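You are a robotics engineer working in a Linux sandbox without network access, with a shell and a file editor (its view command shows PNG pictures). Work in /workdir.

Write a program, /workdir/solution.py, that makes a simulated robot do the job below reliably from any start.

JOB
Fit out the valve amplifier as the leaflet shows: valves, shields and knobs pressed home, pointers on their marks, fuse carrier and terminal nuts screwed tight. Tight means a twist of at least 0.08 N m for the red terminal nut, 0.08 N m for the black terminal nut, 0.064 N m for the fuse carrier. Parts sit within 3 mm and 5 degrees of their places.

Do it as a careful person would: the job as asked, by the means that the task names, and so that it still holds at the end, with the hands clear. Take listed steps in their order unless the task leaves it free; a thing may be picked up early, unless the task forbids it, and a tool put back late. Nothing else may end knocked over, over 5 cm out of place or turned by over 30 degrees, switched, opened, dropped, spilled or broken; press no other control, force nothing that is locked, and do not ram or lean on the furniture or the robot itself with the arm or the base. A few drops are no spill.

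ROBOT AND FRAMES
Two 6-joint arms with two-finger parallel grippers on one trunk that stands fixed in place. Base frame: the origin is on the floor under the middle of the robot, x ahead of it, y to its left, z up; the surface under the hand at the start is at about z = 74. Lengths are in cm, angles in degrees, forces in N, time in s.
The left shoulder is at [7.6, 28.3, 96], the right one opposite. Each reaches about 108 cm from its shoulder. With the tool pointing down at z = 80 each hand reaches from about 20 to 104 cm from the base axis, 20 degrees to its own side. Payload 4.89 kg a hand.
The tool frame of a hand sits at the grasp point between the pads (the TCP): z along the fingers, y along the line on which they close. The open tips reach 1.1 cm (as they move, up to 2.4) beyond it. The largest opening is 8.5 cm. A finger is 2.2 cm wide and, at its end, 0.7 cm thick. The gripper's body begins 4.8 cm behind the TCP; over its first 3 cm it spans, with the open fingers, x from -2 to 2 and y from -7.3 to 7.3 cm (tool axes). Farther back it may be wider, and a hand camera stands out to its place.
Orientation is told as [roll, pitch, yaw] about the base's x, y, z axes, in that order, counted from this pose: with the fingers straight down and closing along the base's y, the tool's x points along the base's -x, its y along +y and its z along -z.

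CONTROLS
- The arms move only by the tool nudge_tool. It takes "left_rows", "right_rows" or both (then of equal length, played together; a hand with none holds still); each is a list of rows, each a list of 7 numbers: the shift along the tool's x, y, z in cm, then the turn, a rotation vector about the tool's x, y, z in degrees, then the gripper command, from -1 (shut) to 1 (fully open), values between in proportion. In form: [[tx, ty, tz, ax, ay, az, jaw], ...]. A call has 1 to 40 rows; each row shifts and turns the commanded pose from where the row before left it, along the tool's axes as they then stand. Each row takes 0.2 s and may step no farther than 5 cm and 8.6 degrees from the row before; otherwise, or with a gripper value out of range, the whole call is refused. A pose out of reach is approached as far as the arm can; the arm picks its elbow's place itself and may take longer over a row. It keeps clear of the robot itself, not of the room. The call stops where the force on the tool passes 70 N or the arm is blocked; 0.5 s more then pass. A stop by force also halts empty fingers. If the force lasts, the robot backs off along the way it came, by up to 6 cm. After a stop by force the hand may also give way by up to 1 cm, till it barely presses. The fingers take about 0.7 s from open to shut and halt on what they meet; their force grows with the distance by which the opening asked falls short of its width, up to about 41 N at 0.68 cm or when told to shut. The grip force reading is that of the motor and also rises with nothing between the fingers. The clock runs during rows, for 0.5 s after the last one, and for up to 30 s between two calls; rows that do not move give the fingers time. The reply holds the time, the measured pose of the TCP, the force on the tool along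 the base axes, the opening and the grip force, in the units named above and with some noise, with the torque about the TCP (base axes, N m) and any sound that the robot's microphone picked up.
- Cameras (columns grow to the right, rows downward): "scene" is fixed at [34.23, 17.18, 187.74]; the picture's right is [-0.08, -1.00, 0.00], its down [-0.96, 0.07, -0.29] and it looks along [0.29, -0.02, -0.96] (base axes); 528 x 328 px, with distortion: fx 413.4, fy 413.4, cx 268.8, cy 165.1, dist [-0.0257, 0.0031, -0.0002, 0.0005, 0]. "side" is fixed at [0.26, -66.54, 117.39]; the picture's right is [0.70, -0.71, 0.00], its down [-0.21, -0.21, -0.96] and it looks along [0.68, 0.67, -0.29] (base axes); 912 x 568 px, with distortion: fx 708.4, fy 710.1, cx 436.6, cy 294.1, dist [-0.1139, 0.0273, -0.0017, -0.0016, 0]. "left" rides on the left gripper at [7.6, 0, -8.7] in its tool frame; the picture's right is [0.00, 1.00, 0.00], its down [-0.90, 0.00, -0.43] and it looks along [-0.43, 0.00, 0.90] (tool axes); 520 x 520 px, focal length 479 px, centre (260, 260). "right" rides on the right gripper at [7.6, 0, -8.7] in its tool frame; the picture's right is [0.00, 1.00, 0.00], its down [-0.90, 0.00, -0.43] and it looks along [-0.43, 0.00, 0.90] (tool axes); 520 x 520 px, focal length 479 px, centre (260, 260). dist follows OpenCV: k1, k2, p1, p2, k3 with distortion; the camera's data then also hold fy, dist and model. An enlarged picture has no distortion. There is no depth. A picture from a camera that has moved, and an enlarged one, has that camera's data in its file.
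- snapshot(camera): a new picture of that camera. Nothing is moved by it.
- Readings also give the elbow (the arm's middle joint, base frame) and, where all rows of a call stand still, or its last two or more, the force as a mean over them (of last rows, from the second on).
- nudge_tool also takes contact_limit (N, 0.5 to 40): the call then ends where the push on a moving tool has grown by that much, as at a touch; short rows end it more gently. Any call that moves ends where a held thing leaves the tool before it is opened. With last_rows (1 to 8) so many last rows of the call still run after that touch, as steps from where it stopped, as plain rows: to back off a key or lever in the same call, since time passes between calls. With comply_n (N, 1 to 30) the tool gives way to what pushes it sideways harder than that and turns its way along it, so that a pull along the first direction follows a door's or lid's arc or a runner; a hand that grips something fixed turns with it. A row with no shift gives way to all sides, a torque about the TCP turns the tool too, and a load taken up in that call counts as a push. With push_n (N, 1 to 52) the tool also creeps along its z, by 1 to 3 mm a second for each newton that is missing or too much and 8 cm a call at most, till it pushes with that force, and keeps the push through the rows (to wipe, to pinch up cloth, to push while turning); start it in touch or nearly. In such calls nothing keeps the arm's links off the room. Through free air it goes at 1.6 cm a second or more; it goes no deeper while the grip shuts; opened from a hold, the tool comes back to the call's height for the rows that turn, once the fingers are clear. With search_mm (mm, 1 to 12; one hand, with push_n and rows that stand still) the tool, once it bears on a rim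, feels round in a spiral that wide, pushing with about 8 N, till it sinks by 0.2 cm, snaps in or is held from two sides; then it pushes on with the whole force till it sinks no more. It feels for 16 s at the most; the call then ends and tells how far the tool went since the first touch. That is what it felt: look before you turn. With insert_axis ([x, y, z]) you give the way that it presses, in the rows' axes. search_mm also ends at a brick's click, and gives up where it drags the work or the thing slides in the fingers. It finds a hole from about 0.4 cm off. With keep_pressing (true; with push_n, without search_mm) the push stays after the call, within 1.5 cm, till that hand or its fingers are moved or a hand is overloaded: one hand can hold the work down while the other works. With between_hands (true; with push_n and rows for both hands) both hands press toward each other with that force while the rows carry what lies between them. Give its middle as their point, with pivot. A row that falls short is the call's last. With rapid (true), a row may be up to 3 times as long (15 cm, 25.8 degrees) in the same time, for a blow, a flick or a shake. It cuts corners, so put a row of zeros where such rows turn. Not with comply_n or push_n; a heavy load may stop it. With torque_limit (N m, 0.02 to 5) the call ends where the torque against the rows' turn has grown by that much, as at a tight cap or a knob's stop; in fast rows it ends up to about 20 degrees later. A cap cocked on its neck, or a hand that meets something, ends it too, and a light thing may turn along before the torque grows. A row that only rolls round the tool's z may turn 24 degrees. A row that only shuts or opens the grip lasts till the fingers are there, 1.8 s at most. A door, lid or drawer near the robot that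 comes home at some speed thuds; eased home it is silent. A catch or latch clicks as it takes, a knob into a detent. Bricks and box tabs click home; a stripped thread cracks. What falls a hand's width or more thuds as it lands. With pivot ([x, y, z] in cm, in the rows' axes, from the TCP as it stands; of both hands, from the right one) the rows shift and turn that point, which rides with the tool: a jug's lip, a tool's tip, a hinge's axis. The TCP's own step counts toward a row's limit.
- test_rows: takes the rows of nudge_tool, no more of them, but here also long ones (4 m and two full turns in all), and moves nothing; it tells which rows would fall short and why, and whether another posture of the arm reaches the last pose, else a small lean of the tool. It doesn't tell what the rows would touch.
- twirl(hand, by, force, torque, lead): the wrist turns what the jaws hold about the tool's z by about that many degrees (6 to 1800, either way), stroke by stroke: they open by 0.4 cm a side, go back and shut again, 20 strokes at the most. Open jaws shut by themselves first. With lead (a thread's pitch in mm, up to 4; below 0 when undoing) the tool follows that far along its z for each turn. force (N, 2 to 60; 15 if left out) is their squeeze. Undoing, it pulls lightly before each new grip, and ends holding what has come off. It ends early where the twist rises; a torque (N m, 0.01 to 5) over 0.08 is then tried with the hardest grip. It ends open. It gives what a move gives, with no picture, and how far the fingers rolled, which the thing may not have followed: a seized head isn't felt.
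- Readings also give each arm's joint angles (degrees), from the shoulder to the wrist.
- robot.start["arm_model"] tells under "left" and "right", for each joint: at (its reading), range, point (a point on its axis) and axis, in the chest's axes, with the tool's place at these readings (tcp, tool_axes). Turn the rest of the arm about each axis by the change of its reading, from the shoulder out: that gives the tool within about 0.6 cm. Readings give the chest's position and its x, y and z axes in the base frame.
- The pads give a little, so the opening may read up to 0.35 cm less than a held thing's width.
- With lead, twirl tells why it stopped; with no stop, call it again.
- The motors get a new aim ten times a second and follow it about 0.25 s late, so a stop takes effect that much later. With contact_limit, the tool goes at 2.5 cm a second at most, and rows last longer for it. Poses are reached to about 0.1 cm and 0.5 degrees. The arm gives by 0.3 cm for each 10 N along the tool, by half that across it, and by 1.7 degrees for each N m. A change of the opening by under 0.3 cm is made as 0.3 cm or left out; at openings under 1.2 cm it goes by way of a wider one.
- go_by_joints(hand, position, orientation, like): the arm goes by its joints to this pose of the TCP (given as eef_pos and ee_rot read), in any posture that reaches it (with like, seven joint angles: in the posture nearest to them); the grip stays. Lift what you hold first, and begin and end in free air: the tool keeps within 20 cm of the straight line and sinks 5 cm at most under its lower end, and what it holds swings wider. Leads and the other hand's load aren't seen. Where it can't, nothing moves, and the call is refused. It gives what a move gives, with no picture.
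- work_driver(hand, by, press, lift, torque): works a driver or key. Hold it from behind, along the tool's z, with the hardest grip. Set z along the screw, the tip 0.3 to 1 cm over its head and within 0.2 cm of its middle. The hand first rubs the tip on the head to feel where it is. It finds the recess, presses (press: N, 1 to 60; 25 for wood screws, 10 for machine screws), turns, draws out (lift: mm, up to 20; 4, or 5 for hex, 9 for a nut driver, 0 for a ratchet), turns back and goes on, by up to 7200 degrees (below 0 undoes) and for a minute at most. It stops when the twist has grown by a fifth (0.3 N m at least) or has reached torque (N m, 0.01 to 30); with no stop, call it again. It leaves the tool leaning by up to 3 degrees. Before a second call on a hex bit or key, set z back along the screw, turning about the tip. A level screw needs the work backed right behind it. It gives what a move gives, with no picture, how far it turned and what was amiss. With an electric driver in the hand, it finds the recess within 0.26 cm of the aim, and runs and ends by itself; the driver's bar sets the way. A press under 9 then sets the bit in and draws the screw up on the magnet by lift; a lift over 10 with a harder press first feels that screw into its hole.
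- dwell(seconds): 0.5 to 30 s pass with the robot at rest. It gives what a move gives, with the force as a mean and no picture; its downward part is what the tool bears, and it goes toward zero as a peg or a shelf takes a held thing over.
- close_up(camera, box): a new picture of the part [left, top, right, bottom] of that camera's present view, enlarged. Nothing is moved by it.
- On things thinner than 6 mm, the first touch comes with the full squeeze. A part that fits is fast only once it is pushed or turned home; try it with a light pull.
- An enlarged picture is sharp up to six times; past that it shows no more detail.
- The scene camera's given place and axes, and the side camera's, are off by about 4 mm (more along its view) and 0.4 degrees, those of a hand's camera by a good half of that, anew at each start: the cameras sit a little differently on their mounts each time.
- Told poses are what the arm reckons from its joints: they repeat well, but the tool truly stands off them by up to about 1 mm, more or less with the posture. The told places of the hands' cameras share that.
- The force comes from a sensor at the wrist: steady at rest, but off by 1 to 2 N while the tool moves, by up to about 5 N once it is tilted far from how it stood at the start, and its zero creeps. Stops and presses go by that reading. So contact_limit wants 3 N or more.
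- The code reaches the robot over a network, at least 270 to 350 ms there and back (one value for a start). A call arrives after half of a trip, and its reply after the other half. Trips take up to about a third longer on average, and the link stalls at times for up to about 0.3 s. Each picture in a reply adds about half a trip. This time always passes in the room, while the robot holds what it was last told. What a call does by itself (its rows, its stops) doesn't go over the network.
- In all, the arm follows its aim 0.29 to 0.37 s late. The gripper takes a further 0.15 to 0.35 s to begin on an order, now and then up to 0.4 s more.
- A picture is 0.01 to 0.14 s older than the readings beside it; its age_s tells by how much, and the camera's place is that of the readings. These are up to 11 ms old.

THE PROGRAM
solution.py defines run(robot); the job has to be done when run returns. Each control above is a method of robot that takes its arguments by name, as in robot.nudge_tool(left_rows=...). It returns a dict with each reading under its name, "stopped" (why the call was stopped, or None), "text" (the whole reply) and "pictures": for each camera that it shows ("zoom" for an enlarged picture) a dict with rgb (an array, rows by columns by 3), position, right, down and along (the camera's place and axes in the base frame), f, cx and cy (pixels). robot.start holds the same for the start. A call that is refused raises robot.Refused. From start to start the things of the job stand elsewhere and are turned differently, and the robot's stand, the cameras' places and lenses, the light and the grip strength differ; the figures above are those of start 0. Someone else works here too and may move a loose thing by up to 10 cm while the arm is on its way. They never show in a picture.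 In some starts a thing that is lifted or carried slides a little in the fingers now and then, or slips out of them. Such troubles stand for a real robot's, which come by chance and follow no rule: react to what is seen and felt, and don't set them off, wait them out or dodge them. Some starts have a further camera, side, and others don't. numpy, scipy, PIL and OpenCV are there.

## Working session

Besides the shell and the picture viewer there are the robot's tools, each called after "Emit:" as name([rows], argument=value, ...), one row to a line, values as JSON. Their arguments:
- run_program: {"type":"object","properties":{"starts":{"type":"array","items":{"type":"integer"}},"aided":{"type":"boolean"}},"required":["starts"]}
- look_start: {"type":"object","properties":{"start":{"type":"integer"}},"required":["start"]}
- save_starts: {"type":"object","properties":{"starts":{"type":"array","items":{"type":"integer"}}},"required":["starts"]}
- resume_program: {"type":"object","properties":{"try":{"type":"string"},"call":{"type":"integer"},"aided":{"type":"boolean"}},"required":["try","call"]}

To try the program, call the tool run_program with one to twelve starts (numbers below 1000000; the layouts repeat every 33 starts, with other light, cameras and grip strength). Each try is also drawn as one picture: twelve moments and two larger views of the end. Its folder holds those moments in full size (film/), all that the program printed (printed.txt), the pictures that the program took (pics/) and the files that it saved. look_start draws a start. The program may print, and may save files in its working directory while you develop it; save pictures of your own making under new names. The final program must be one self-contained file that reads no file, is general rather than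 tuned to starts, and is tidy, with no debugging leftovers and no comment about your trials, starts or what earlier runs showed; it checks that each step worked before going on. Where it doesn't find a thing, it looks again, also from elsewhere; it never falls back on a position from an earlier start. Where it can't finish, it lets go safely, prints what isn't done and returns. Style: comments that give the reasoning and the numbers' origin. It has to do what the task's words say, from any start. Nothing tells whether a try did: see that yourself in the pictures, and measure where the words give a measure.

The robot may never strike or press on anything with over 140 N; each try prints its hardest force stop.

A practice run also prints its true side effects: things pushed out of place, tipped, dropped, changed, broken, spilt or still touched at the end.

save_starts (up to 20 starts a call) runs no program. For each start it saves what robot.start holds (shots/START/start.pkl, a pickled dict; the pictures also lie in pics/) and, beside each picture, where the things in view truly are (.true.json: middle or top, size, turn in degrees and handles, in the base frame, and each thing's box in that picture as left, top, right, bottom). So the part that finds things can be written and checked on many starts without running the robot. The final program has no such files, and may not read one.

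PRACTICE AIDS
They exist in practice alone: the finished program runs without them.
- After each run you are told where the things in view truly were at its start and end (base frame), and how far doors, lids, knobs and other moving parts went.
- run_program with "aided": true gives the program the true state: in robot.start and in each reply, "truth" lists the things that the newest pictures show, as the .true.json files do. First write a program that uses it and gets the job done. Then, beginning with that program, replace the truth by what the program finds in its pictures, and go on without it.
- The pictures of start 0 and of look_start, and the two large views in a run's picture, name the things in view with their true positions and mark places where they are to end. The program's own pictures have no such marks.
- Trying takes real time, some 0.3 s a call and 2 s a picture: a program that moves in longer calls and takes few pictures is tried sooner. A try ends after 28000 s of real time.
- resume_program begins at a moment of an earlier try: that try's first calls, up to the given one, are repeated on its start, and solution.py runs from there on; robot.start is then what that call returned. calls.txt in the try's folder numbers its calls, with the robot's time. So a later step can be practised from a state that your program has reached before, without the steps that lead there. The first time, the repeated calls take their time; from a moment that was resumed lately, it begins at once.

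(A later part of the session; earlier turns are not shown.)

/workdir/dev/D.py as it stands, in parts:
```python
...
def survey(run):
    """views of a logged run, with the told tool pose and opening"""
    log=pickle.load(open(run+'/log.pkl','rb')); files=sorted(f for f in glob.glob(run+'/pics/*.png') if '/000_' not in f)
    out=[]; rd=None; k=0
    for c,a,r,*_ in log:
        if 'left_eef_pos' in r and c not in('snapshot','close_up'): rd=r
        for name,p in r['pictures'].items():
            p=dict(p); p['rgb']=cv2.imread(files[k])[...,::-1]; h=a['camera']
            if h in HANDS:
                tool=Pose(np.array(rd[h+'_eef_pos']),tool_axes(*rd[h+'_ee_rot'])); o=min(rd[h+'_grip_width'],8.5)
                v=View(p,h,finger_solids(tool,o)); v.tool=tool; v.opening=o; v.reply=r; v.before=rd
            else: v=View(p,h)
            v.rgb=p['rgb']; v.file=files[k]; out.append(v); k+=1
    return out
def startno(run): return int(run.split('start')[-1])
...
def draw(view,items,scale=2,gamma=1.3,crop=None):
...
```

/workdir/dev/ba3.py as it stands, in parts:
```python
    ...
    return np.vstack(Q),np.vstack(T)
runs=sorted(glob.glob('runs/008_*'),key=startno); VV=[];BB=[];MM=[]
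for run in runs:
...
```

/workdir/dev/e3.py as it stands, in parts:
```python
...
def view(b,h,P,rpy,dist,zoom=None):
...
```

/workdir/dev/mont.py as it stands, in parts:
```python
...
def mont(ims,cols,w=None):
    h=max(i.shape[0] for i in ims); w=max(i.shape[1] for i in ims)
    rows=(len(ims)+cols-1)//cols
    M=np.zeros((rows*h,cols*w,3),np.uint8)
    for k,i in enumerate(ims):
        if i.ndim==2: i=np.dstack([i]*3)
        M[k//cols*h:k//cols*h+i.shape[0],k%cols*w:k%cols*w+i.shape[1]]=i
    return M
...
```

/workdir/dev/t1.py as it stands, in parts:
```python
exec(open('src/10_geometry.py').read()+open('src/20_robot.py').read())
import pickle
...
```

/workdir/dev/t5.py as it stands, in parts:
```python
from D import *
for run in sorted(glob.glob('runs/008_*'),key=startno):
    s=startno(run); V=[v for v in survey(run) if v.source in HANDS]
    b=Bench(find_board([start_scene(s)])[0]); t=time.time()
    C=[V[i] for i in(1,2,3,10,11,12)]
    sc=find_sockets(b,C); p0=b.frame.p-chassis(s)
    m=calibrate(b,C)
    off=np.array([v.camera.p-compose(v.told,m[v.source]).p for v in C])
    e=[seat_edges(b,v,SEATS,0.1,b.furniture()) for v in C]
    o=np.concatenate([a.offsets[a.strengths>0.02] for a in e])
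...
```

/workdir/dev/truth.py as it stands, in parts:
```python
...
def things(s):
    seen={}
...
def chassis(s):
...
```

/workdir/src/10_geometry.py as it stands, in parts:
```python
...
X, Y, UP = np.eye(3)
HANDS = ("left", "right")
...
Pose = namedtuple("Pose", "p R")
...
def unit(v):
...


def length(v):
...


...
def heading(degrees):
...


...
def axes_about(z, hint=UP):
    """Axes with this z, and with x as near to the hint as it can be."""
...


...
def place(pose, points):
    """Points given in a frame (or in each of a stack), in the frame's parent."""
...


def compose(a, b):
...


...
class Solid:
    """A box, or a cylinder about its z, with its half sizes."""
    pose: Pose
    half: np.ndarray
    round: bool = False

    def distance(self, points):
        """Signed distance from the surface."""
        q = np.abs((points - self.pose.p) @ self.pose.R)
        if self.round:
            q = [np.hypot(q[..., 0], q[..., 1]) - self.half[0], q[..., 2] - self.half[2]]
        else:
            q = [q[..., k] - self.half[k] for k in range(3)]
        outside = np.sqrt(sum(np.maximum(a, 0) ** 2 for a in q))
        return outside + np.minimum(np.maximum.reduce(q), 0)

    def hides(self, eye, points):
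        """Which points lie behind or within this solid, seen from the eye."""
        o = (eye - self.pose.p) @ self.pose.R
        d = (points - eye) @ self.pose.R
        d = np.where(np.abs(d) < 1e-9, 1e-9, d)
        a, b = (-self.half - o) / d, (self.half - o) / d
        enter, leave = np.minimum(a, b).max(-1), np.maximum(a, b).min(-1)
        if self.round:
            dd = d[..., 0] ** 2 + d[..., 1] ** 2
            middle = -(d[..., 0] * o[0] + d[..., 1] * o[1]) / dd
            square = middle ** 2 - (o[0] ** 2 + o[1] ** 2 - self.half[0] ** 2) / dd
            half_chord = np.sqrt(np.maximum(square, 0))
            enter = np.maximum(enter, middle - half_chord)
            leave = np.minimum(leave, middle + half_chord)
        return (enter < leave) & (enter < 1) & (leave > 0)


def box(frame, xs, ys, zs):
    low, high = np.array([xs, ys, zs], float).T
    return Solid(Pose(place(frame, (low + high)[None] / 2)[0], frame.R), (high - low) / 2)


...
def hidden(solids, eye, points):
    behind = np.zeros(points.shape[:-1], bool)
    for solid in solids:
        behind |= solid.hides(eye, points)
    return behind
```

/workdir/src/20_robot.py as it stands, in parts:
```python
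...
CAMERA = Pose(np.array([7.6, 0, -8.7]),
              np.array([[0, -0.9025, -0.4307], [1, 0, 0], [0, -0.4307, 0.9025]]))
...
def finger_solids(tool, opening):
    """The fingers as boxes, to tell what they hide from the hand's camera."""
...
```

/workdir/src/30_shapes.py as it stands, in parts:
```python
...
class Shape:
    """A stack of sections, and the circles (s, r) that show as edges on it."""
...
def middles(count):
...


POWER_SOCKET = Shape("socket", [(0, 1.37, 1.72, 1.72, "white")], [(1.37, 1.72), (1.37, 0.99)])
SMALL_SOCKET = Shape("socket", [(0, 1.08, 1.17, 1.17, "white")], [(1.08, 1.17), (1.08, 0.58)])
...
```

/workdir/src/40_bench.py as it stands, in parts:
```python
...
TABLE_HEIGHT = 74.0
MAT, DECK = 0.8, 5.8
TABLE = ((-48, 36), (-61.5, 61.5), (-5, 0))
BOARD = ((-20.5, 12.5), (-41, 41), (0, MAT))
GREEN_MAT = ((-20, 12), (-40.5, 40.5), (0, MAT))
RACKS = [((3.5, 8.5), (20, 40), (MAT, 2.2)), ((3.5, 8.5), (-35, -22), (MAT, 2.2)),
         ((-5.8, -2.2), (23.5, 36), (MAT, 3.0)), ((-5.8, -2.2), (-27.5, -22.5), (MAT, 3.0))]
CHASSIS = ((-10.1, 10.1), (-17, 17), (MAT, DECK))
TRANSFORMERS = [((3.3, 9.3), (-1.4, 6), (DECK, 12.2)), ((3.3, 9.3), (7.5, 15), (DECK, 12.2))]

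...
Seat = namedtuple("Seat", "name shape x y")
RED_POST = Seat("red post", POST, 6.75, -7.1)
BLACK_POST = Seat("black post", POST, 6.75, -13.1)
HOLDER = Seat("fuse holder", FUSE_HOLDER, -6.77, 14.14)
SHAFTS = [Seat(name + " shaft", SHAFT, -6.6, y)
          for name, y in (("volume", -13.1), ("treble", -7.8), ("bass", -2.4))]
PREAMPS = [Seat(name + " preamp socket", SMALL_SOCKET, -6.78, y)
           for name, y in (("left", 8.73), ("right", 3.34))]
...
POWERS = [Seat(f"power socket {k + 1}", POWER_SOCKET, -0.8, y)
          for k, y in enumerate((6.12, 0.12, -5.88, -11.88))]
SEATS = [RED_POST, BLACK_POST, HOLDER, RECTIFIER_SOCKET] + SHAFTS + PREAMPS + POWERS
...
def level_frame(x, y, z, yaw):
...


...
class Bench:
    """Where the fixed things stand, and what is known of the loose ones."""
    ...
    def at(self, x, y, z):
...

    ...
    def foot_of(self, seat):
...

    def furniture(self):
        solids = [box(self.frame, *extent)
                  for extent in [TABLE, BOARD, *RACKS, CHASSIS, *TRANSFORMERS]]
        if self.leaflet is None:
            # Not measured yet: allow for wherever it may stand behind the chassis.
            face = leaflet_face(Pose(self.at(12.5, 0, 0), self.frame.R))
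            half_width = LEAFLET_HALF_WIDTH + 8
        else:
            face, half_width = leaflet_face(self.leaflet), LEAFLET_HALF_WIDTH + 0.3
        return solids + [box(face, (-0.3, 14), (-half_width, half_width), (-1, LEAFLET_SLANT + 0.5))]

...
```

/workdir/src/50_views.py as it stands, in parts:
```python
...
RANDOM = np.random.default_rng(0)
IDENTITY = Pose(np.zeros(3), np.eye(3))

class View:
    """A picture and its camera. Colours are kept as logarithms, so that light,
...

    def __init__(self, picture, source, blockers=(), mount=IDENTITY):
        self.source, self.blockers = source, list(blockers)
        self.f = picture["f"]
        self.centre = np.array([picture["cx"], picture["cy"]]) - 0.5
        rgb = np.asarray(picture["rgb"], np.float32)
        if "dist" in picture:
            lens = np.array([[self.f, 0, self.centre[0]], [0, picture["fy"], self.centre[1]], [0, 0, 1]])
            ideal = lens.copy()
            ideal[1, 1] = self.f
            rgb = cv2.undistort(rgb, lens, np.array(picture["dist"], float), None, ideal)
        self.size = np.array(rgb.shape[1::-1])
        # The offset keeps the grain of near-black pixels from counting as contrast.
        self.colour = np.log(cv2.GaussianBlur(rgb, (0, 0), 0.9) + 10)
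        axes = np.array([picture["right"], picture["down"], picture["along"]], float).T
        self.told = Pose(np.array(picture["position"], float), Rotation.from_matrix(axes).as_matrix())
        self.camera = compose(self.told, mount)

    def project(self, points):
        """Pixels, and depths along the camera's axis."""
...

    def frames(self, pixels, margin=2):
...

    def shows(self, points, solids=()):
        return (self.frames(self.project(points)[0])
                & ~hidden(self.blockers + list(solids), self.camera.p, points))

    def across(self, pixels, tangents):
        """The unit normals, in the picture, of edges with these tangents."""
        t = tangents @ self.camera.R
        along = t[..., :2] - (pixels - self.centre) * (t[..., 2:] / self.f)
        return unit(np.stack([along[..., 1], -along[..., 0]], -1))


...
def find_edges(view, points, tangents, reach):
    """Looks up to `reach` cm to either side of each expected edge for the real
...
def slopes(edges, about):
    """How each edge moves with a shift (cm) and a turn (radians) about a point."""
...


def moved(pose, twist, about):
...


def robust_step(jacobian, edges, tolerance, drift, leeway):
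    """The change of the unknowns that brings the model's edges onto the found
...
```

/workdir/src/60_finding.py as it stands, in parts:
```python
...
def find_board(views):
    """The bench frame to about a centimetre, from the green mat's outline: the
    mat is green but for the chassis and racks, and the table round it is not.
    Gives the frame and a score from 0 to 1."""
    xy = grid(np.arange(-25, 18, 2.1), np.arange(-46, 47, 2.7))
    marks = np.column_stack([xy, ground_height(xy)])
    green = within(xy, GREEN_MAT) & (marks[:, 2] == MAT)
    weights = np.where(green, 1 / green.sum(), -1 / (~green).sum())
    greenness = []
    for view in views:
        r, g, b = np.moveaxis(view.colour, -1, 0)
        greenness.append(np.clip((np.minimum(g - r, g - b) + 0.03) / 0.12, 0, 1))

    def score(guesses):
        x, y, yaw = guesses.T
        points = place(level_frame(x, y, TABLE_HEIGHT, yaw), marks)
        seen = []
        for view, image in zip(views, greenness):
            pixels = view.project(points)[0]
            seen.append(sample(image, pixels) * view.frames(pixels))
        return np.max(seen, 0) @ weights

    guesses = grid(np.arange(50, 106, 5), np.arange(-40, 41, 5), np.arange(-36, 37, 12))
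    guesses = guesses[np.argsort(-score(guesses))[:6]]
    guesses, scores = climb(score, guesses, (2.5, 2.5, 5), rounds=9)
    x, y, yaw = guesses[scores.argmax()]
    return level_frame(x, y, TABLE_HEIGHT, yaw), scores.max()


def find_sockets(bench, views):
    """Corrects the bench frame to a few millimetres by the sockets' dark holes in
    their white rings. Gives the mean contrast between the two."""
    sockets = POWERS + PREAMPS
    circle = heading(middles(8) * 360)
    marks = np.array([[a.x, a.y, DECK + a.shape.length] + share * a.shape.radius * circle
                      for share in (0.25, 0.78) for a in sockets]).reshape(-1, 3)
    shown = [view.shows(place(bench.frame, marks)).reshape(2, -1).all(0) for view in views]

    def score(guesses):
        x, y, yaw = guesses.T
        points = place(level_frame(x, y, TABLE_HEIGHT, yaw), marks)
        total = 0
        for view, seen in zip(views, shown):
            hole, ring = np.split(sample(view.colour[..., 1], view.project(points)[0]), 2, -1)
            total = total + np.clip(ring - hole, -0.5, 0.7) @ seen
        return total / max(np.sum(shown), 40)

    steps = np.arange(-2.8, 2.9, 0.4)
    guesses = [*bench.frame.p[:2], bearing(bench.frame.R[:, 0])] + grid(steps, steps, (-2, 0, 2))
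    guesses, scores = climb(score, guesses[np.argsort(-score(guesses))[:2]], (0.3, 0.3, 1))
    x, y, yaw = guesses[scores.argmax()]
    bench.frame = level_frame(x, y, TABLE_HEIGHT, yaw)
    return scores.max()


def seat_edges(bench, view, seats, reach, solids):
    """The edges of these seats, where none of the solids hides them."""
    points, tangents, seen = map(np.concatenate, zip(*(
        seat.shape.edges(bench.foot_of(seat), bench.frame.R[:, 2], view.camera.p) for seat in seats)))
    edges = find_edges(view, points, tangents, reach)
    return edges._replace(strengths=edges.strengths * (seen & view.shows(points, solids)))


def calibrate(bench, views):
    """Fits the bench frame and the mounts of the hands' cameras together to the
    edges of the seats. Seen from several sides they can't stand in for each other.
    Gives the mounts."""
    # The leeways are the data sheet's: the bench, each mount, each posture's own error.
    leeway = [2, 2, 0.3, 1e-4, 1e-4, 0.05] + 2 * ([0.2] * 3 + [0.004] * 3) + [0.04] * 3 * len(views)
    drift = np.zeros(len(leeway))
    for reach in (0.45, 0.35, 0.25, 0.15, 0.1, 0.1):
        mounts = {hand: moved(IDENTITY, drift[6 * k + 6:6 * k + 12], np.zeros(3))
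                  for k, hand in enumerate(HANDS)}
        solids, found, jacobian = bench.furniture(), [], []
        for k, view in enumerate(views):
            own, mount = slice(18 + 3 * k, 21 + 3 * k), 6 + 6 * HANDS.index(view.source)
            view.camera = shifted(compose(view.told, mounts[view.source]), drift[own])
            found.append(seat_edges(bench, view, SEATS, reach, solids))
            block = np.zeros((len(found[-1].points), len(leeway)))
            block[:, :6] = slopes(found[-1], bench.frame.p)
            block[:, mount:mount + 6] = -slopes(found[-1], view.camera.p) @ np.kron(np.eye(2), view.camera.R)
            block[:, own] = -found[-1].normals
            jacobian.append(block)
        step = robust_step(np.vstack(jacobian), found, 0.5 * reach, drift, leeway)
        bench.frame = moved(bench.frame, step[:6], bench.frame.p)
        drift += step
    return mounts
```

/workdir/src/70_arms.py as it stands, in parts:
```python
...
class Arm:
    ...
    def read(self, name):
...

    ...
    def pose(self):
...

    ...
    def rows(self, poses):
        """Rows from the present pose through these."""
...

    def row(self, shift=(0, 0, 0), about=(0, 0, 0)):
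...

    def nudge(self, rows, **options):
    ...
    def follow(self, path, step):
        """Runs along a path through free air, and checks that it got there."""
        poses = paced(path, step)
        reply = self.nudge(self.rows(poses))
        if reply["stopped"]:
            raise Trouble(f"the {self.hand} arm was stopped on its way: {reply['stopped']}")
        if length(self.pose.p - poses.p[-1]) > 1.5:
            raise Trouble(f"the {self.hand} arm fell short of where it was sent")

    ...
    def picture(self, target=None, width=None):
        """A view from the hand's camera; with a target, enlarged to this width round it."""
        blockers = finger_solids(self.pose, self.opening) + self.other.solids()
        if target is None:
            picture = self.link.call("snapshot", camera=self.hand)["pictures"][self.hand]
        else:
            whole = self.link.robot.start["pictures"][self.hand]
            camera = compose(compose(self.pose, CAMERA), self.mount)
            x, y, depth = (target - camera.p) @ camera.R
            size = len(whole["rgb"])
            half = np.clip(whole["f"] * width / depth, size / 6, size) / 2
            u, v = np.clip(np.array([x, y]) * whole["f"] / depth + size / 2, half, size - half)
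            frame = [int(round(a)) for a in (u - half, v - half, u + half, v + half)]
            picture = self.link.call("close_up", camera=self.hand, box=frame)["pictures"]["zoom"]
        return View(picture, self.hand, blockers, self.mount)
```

```bash
cd /workdir; python - <<'EOF'
import re
def sub(f,a,b,cnt=1):
    s=open(f).read(); assert a in s,(f,a); open(f,'w').write(s.replace(a,b,cnt))
s=open('src/30_shapes.py').read()
s=s[:s.index('POWER_SOCKET = ')]+'''POWER_SOCKET = Shape("socket", [(0, 1.2, 1.77, 1.77, "white")], [(1.2, 1.77), (1.2, 0.98)])
SMALL_SOCKET = Shape("socket", [(0, 0.9, 1.19, 1.19, "white")], [(0.9, 1.19), (0.9, 0.56)])
FUSE_HOLDER = Shape("holder", [(0, 2.2, 0.88, 0.88, "dark")], [(0, 0.88), (2.2, 0.88), (2.2, 0.29)])
POST = Shape("post", [(0, 0.75, 0.97, 0.97, "dark"), (0.75, 2.2, 0.2, 0.2, "steel")],
             [(0, 0.97), (0.75, 0.97), (2.2, 0.2)])
SHAFT = Shape("shaft", [(0, 0.3, 0.5, 0.5, "steel"), (0.3, 1.35, 0.3, 0.3, "steel"),
                        (1.35, 1.6, 0.3, 0.08, "steel")], [(1.6, 0.08)])
'''
open('src/30_shapes.py','w').write(s)
f='src/40_bench.py'
sub(f,'MAT, DECK = 0.8, 5.8','MAT, DECK = 0.8, 6.0')
sub(f,'CHASSIS = ((-10.1, 10.1)','CHASSIS = ((-10, 10)')
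sub(f,'6.75, -7.1','6.8, -7.0'); sub(f,'6.75, -13.1','6.8, -13.0'); sub(f,'-6.77, 14.14','-6.8, 14.2')
sub(f,'-13.1), ("treble"','-13.2), ("treble"'); sub(f,'SMALL_SOCKET, -6.78','SMALL_SOCKET, -6.8'); sub(f,'8.73','8.8'); sub(f,'3.34','3.4')
sub(f,'12.92','13.0'); sub(f,'(6.12, 0.12, -5.88, -11.88)','(6.2, 0.2, -5.8, -11.8)')
f='src/50_views.py'
sub(f,'def __init__(self, picture, source, blockers=(), mount=IDENTITY):\n        self.source, self.blockers = source, list(blockers)',
 'def __init__(self, picture, source, blockers=(), told=None, mount=IDENTITY):\n        self.source, self.blockers = source, list(blockers)')
sub(f,'''        axes = np.array([picture["right"], picture["down"], picture["along"]], float).T
        self.told = Pose(np.array(picture["position"], float), Rotation.from_matrix(axes).as_matrix())
        self.camera = compose(self.told, mount)''','''        if told is None:
            axes = np.array([picture["right"], picture["down"], picture["along"]], float).T
            told = Pose(np.array(picture["position"], float), axes)
        self.told, self.camera = told, compose(told, mount)''')
f='src/70_arms.py'
sub(f,'return View(picture, self.hand, blockers, self.mount)','''# The camera is placed by the tool's reading, so that the two stay rigidly joined.
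        return View(picture, self.hand, blockers, compose(self.pose, CAMERA), self.mount)''')
sub(f,'reply = self.nudge(self.rows(poses))','reply = self.nudge(self.rows(poses) + [self.row()])')
f='src/60_finding.py'
s=open(f).read()
a=s.index('def seat_edges'); b=s.index('def calibrate')
s=s[:a]+'''def straight_edge(start, end, spacing):
    """Points along a line, and their tangents."""
    start, end = np.array(start, float), np.array(end, float)
    shares = middles(max(3, round(length(end - start) / spacing)))[:, None]
    return start + shares * (end - start), np.tile(unit(end - start), (len(shares), 1))


def board_lines():
    """The outlines of the mat and of the racks' tops, in the bench frame."""
    lines = []
    for (x0, x1), (y0, y1), (_, z) in [GREEN_MAT, *RACKS]:
        corners = [(x0, y0, z), (x1, y0, z), (x1, y1, z), (x0, y1, z)]
        lines += [straight_edge(corners[k - 1], corners[k], 1.5) for k in range(4)]
    return map(np.concatenate, zip(*lines))


def bench_edges(bench, view, seats, reach, solids, with_board=False):
    """The edges of these seats, where none of the solids hides them."""
    outlines = [seat.shape.edges(bench.foot_of(seat), bench.frame.R[:, 2], view.camera.p)
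                for seat in seats]
    if with_board:
        points, tangents = board_lines()
        outlines.append((place(bench.frame, points), tangents @ bench.frame.R.T, points[:, 2] > 0))
    points, tangents, seen = map(np.concatenate, zip(*outlines))
    edges = find_edges(view, points, tangents, reach)
    return edges._replace(strengths=edges.strengths * (seen & view.shows(points, solids)))


'''+s[b:]
s=s.replace('found.append(seat_edges(bench, view, SEATS, reach, solids))','found.append(bench_edges(bench, view, SEATS, reach, solids, with_board=True))')
s=s.replace('''    edges of the seats. Seen''','''    bench's edges. Seen''')
s=s.replace('[0.04] * 3 * len(views)','[0.05] * 3 * len(views)')
open(f,'w').write(s)
sub('src/50_views.py','''        return (self.frames(self.project(points)[0])
                & ~hidden(self.blockers + list(solids), self.camera.p, points))''','''        # A point on a solid's near side is not hidden by that solid.
        before = points + 0.1 * unit(self.camera.p - points)
        return (self.frames(self.project(points)[0])
                & ~hidden(self.blockers + list(solids), self.camera.p, before))''')
sub('dev/D.py','v=View(p,h,finger_solids(tool,o))','v=View(p,h,finger_solids(tool,o),compose(tool,CAMERA))')
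sub('dev/t5.py','m=calibrate(b,C)','m=calibrate(b,V)'); sub('dev/t5.py','seat_edges','bench_edges')
EOF
cat >> dev/t5.py <<'EOF'
    if s==7: cv2.imwrite('view/a.png',mont([draw(v,[(x.points[x.strengths>0.01],(0,255,255))],scale=1.9) for v,x in [(v,bench_edges(b,v,SEATS,0.1,b.furniture(),True)) for v in (V[10],V[13])]],2))
EOF
python dev/t5.py | sed 's/array//g'
```

```text
0 0.7 [-0.22 -0.11] [-0.01 -0.01 73.9 ] -0.1 (([ 0.02, -0.03,  0.33]), ([ 0.04, -0.  ,  0.03])) (([ 0.04,  0.22, -0.31]), ([ 0.09, -0.05,  0.06])) [0.04 0.04 0.02] 1929 0.013 0.8
1 0.67 [-0.03 -0.08] [ 0.02 -0.03 73.91] 0.03 (([ 0.  ,  0.02, -0.2 ]), ([-0.13, -0.22, -0.26])) (([ 0.25,  0.14, -0.09]), ([0.19, 0.07, 0.11])) [0.07 0.04 0.06] 1944 0.014 1.0
2 0.57 [0.01 0.06] [-0.13  0.05 73.95] 0.23 (([ 0.2 ,  0.02, -0.1 ]), ([ 0.15,  0.13, -0.01])) (([-0.07, -0.01,  0.07]), ([-0.27, -0.19, -0.32])) [0.12 0.05 0.06] 1768 0.014 0.9
3 0.7 [-0.09 -0.08] [ 0.03 -0.11 73.93] -0.13 (([-0.06, -0.06, -0.37]), ([-0.17,  0.27,  0.14])) (([-0.1 ,  0.  ,  0.36]), ([ 0.04, -0.15,  0.04])) [0.04 0.06 0.05] 1961 0.015 0.9
4 0.67 [ 0.01 -0.05] [ 0.02  0.02 73.95] -0.03 (([ 0.14, -0.02,  0.06]), ([ 0.11, -0.04,  0.02])) (([ 0.03, -0.3 , -0.02]), ([-0.04,  0.02, -0.1 ])) [0.02 0.05 0.02] 1893 0.013 1.3
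5 0.69 [-0.04  0.05] [-0.07  0.05 74.02] -0.07 (([ 0.03, -0.15,  0.31]), ([ 0.15,  0.18, -0.05])) (([0.08, 0.11, 0.04]), ([0.  , 0.14, 0.  ])) [0.05 0.06 0.03] 1908 0.016 1.5
6 0.7 [-0.03  0.01] [ 0.03  0.01 73.96] -0.01 (([ 0.03, -0.04, -0.07]), ([ 0.24, -0.13, -0.11])) (([ 0.03,  0.2 , -0.12]), ([-0.05,  0.08,  0.14])) [0.02 0.07 0.02] 1942 0.014 1.6
7 0.7 [-0.08  0.04] [ 0.03 -0.04 73.97] 0.03 (([ 0.01, -0.11,  0.2 ]), ([ 0.08,  0.18, -0.13])) (([-0.  ,  0.08,  0.29]), ([ 0.14, -0.04, -0.17])) [0.06 0.04 0.04] 1903 0.013 1.1
8 0.68 [0.08 0.01] [ 0.1  -0.01 73.98] 0.03 (([ 0.22,  0.06, -0.03]), ([-0.05,  0.12, -0.07])) (([ 0.06, -0.09,  0.36]), ([ 0.14, -0.02, -0.27])) [0.02 0.02 0.02] 1959 0.014 1.6
9 0.69 [-0.07  0.24] [-0.04  0.01 73.96] 0.07 (([ 0.06, -0.02,  0.31]), ([ 0.09, -0.06,  0.07])) (([0.11, 0.15, 0.32]), ([-0.02,  0.02,  0.19])) [0.02 0.05 0.02] 1959 0.017 1.0
10 0.7 [-0.06 -0.1 ] [ 0.02 -0.   73.95] 0.01 (([0.06, 0.07, 0.12]), ([ 0.  , -0.26,  0.08])) (([-0.07, -0.09, -0.02]), ([ 0.1 ,  0.24, -0.11])) [0.03 0.02 0.01] 1947 0.014 0.9
11 0.66 [ 0.01 -0.12] [ 0.05 -0.04 73.91] 0.01 (([-0.07, -0.22, -0.25]), ([-0.19, -0.05, -0.05])) (([ 0.23, -0.06,  0.09]), ([0.16, 0.04, 0.08])) [0.04 0.03 0.03] 2005 0.019 0.9
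```

View /workdir/view/a.png

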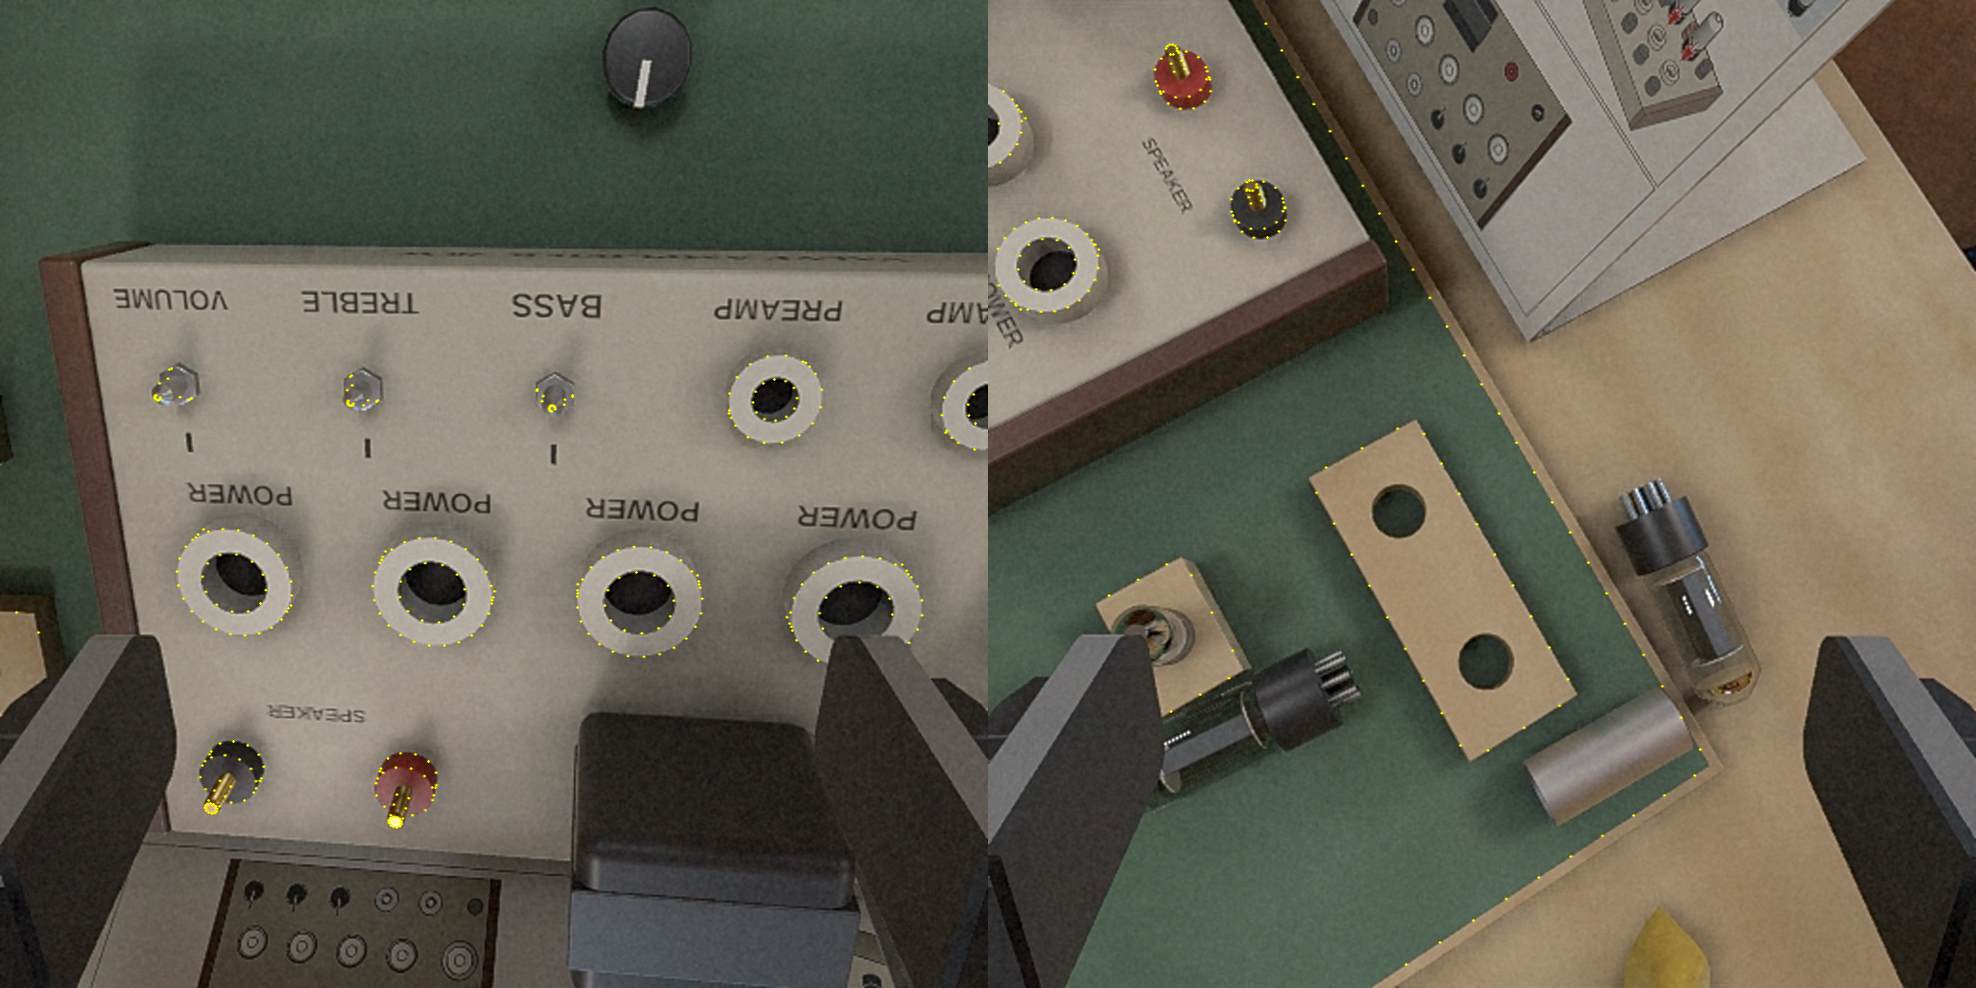

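```bash
cd /workdir; cat > dev/ed.py <<'EOF'
def sub(f,a,b,cnt=1):
    s=open(f).read(); assert a in s,(f,a); open(f,'w').write(s.replace(a,b,cnt))
def between(f,a,b,new):
    s=open(f).read(); i=s.index(a); j=s.index(b,i) if b else len(s); open(f,'w').write(s[:i]+new+s[j:])
EOF
python - <<'EOF'
import sys; sys.path.insert(0,'dev')
from ed import *
f='src/10_geometry.py'
sub(f,'''    def hides(self, eye, points):
        """Which points lie behind or within this solid, seen from the eye."""
        o = (eye - self.pose.p) @ self.pose.R
        d = (points - eye) @ self.pose.R
''','''    def corners(self):
        return place(self.pose, self.half * np.array(list(itertools.product((-1, 1), repeat=3))))

    def entry(self, eye, rays):
        """At what multiple of its length each ray from the eye meets this solid."""
        o = (eye - self.pose.p) @ self.pose.R
        d = rays @ self.pose.R
''')
sub(f,'return (enter < leave) & (enter < 1) & (leave > 0)','return np.where((enter < leave) & (leave > 0), enter, np.inf)')
sub(f,'behind |= solid.hides(eye, points)','behind |= solid.entry(eye, points - eye) < 1')
sub(f,'    round: bool = False\n','    round: bool = False\n    material: str = None\n')
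sub(f,'def box(frame, xs, ys, zs):','def box(frame, xs, ys, zs, material=None):')
sub(f,'frame.R), (high - low) / 2)','frame.R), (high - low) / 2,\n                 material=material)')
f='src/40_bench.py'
sub(f,'''        solids = [box(self.frame, *extent)
                  for extent in [TABLE, BOARD, *RACKS, CHASSIS, *TRANSFORMERS]]
''','''        solids = [box(self.frame, *extent, material) for material, extents in (
            ("wood", [TABLE, BOARD, *RACKS]), ("mat", [GREEN_MAT]), (None, [CHASSIS, *TRANSFORMERS]),
            ("deck", [CREAM_DECK])) for extent in extents]
''')
sub(f,'GREEN_MAT = ((-20, 12), (-40.5, 40.5), (0, MAT))','GREEN_MAT = ((-20, 12), (-40.5, 40.5), (0, MAT + 0.01))')
sub(f,'TRANSFORMERS = [','CREAM_DECK = ((-9.8, 9.8), (-15.5, 15.5), (MAT, DECK + 0.01))\nTRANSFORMERS = [')
f='src/50_views.py'
between(f,'    def shows(self','    def across','''    def expect(self, solids):
        """Works out, for every other pixel, how far off the first of these solids
        (or of the robot's own parts) is, and what it is made of."""
        u, v = np.meshgrid(*(np.arange(0, a, 2) for a in self.size))
        rays = np.dstack([(np.dstack([u, v]) - self.centre) / self.f, np.ones(u.shape)]) @ self.camera.R.T
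        self.depth = np.full(u.shape, np.inf)
        self.ground = np.zeros(u.shape, int)
        for solid in self.blockers + solids:
            pixels, depth = self.project(solid.corners())
            if depth.max() > 0.1:
                (u0, v0), (u1, v1) = np.clip([pixels.min(0) / 2, pixels.max(0) / 2 + 2], 0, 999).astype(int)
                part = np.s_[v0:v1, u0:u1] if depth.min() > 0.1 else np.s_[:, :]
                entry = solid.entry(self.camera.p, rays[part])
                self.ground[part][entry < self.depth[part]] = GROUNDS.index(solid.material)
                self.depth[part] = np.minimum(self.depth[part], entry)

    def shows(self, points):
        """Which points are in the picture and not behind what is expected there."""
        pixels, depth = self.project(points)
        u, v = np.moveaxis(np.clip(pixels / 2 + 0.5, 0, self.size // 2 - 1).astype(int), -1, 0)
        return self.frames(pixels) & (depth < self.depth[v, u] + 0.6)

''')
sub(f,'IDENTITY = Pose','GROUNDS = [None, "wood", "mat", "deck"]\nIDENTITY = Pose')
f='src/60_finding.py'
sub(f,'''    shown = [view.shows''','''    for view in views:
        view.expect(bench.furniture())
    shown = [view.shows''')
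sub(f,'def bench_edges(bench, view, seats, reach, solids, with_board=False):\n    """The edges of these seats, where none of the solids hides them."""','def bench_edges(bench, view, seats, reach, with_board=False):')
sub(f,'view.shows(points, solids)','view.shows(points)')
sub(f,'solids, found, jacobian = bench.furniture(), [], []','found, jacobian = [], []')
sub(f,'reach, solids, with_board=True','reach, with_board=True')
sub(f,'    drift = np.zeros(len(leeway))\n','    drift = np.zeros(len(leeway))\n    for view in views:\n        view.expect(bench.furniture())\n')
open('src/30_shapes.py','a').write('''
POWER_VALVE = Shape(
    "power valve",
    [(0, 1.1, 0.95, 0.95, "pins"), (1.1, 3.45, 1.65, 1.65, "dark"), (3.45, 8.5, 1.45, 1.45, "glass"),
     (8.5, 9.2, 1.45, 1.05, "glass"), (9.2, 9.7, 1.05, 0.3, "glass")],
    [(1.1, 1.65), (3.45, 1.65), (4.1, 1.2), (7.8, 1.2)])
RECTIFIER = Shape(
    "rectifier valve",
    [(0, 1.05, 0.95, 0.95, "pins"), (1.05, 3.37, 1.6, 1.6, "brown"), (3.37, 7.0, 1.45, 2.05, "glass"),
     (7.0, 8.8, 2.05, 1.5, "glass"), (8.8, 10.2, 1.5, 1.5, "glass"), (10.2, 10.9, 1.5, 0.5, "glass")],
    [(1.05, 1.6), (3.37, 1.6), (4.0, 1.2), (8.6, 1.2)])
SMALL_VALVE = Shape(
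    "small valve",
    [(0, 0.7, 0.55, 0.55, "pins"), (0.7, 4.5, 1.05, 1.05, "glass"), (4.5, 5.4, 1.05, 0.3, "glass")],
    [(0.7, 1.0), (1.3, 0.85), (4.0, 0.85)])
SHIELD = Shape("valve shield", [(0, 6.2, 1.4, 1.4, "steel")],
               [(0, 1.4), (0, 1.27), (6.2, 1.4), (6.2, 0.55)])
KNOB = Shape("pointer knob", [(0, 1.8, 1.25, 1.25, "dark")], [(0, 1.25), (1.8, 1.2)])
RED_NUT, BLACK_NUT = (
    Shape(name + " terminal nut", [(0, 1.5, 0.98, 0.98, material)],
          [(0, 0.98), (0, 0.34), (1.5, 0.98), (1.5, 0.34)])
    for name, material in (("red", "red"), ("black", "dark")))
FUSE_CARRIER = Shape("fuse carrier", [(0, 2.0, 0.25, 0.25, "white"), (2.0, 3.4, 0.9, 0.9, "dark")],
                     [(0, 0.25), (2.0, 0.9), (3.4, 0.88)])
''')
EOF
cat > dev/lab.py <<'EOF'
"""Calibrated survey views + labelled part poses, cached."""
from D import *
SH={s.name:s for s in (POWER_VALVE,RECTIFIER,SMALL_VALVE,SHIELD,KNOB,RED_NUT,BLACK_NUT,FUSE_CARRIER)}
def prepared(run):
    s=startno(run); V=[v for v in survey(run) if v.source in HANDS][:18]
    b=Bench(level_frame(*chassis(s)[:2],74,0)); m=calibrate(b,V); b.mounts=m
    return b,V
def truths(s): return [t for t in things(s) if t['name'] in SH]
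EOF
cat > dev/t6.py <<'EOF'
from lab import *
def sup(sh,pose,V,reach):
    E=[]
    for v in V:
        P,T,k=sh.edges(pose.p,pose.R[:,2],v.camera.p); k=k&v.shows(P)
        if k.sum()>5: E.append(find_edges(v,P[k],T[k],reach))
    return E
def fit(sh,pose,V):
    d=np.zeros(6); c=pose.p+pose.R[:,2]*sh.length/2
    for reach in(.4,.3,.2,.12):
        E=sup(sh,pose,V,reach); st=robust_step(np.vstack([slopes(e,c) for e in E]),E,reach/2,d,[.1]*3+[.2]*3); d+=st; pose=moved(pose,st,c); c=c+st[:3]
    E=sup(sh,pose,V,.1)
    return np.concatenate([e.strengths/(e.strengths+.04)*np.exp(-(e.offsets/e.pixel)**2/2) for e in E]).mean(),pose
L={}
for run in sorted(glob.glob('runs/008_*'),key=startno):
    b,V=prepared(run); s=startno(run); L[s]=[]; ims=[]
    b.leaflet=Pose(b.at(16,0,0),np.eye(3))
    for v in V: v.expect(b.furniture())
    for t in truths(s):
        sh=SH[t['name']]; c=np.array(t['centre']); W=[v for v in V if v.shows(c+UP*.5)]
        tl=np.radians(t['tilt']); hs=[0] if t['tilt']<3 else np.arange(0,360,15)
        cand=[]
        for h in hs:
            a=np.cos(tl)*UP+np.sin(tl)*heading(h); p=Pose(c-a*sh.length/2,axes_about(a)); E=sup(sh,p,W,.25)
            cand.append((np.concatenate([e.strengths/(e.strengths+.04)*np.exp(-(e.offsets/.2)**2/2) for e in E]).mean(),p))
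        cand.sort(key=lambda x:-x[0]); sc,p=max((fit(sh,p,W) for _,p in cand[:3]),key=lambda x:x[0])
        L[s].append((t['name'],tuple(p),sc,len(W)))
        v=min(W,key=lambda v:length(v.project(c)[0]-[260,220])); P,T,k=sh.edges(p.p,p.R[:,2],v.camera.p)
        im=cv2.resize(draw(v,[(P[k],(0,255,255))],scale=3,crop=(c,sh.length*1.1+2)),(130,130),interpolation=cv2.INTER_AREA); cv2.putText(im,'%.2f %d'%(sc,len(W)),(2,12),0,.4,(255,255,255)); ims.append((list(SH).index(t['name']),im))
    L[s,'im']=np.hstack([i for _,i in sorted(ims,key=lambda x:x[0])]+[np.zeros((130,130,3),np.uint8)]*(15-len(ims)))
cv2.imwrite('view/a.png',np.vstack([L.pop((s,'im')) for s in range(12)]))
pickle.dump(L,open('dev/labels.pkl','wb'))
EOF
time python dev/t6.py
```

```text
Traceback (most recent call last):
  File "/workdir/dev/t6.py", line 25, in <module>
    cand.append((np.concatenate([e.strengths/(e.strengths+.04)*np.exp(-(e.offsets/.2)**2/2) for e in E]).mean(),p))
                 ~~~~~~~~~~~~~~^^^^^^^^^^^^^^^^^^^^^^^^^^^^^^^^^^^^^^^^^^^^^^^^^^^^^^^^^^^^^^^^^^^^^^^^^
ValueError: need at least one array to concatenate

real	0m18.763s
user	0m22.408s
sys	0m0.427s
```

View /workdir/view/a.png

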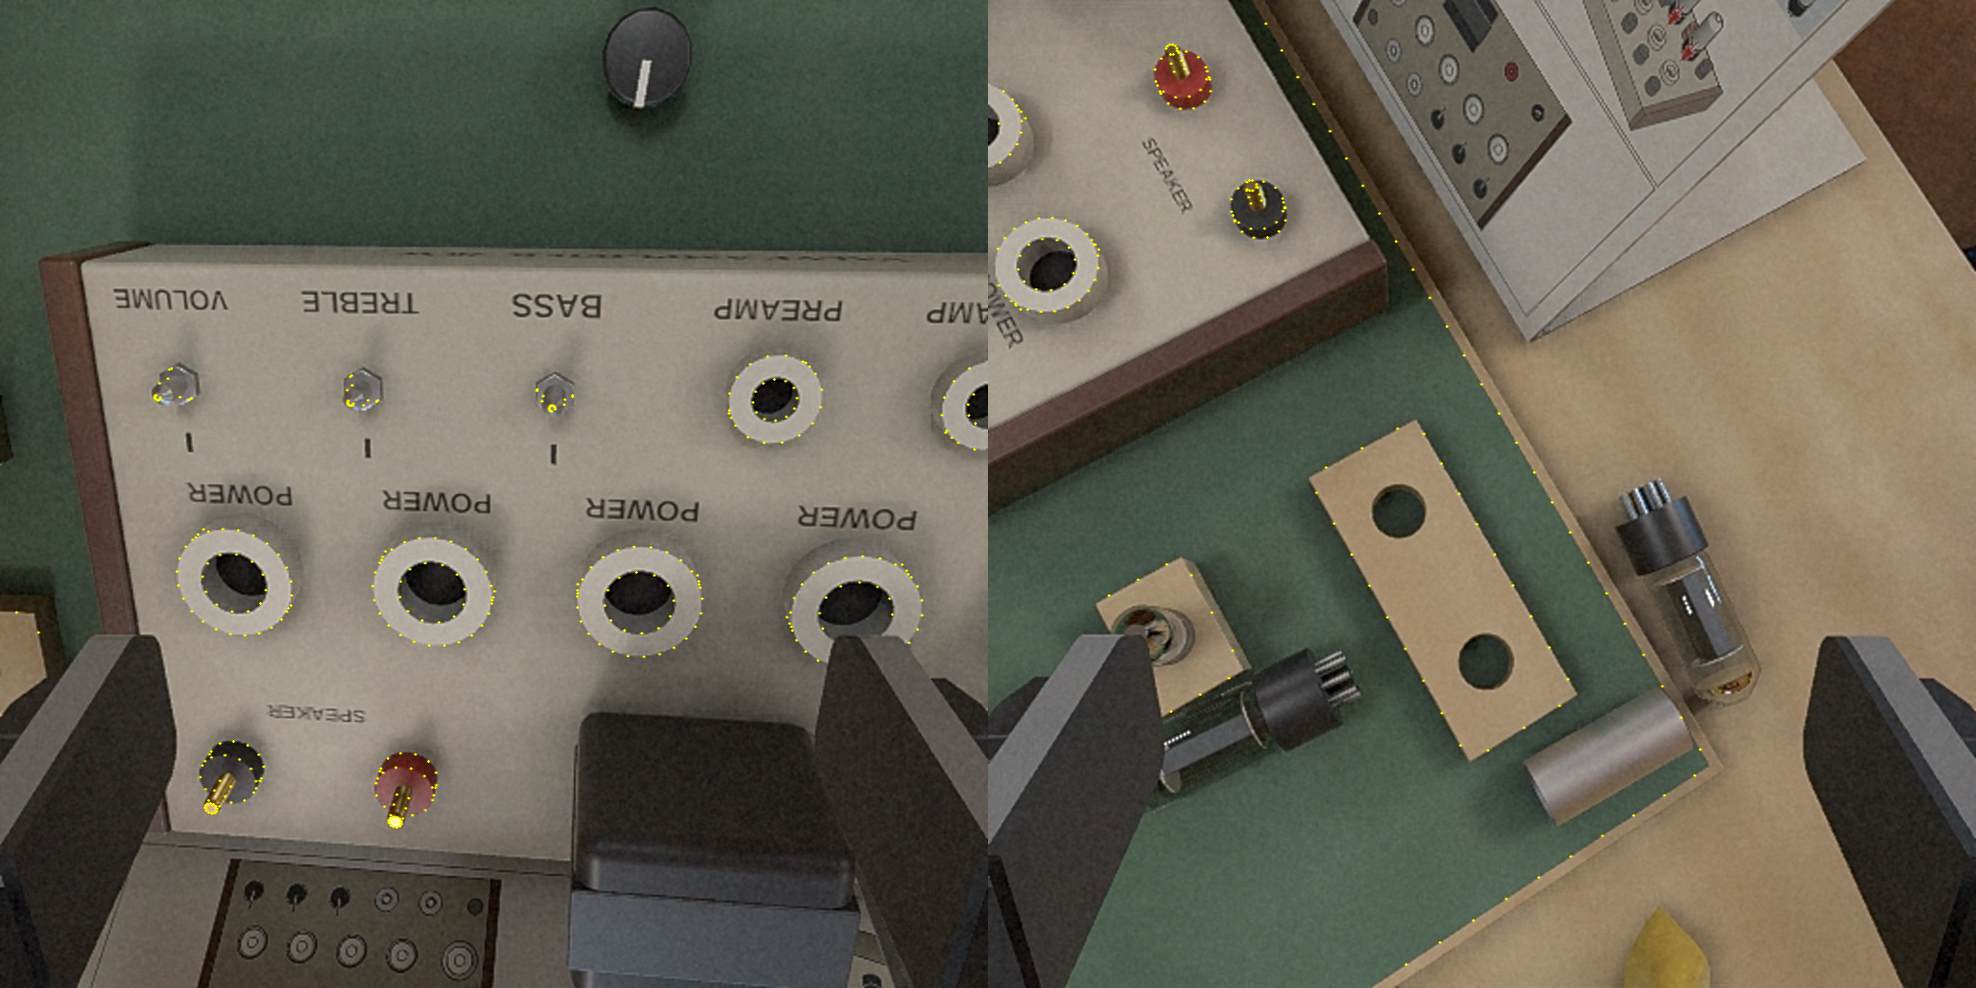

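```bash
cd /workdir; sed -i 's/b.leaflet=Pose(b.at(16,0,0)/b.leaflet=Pose(b.at(160,0,0)/' dev/t6.py; time python dev/t6.py
```

```text
real	0m32.830s
user	0m39.376s
sys	0m0.582s
```

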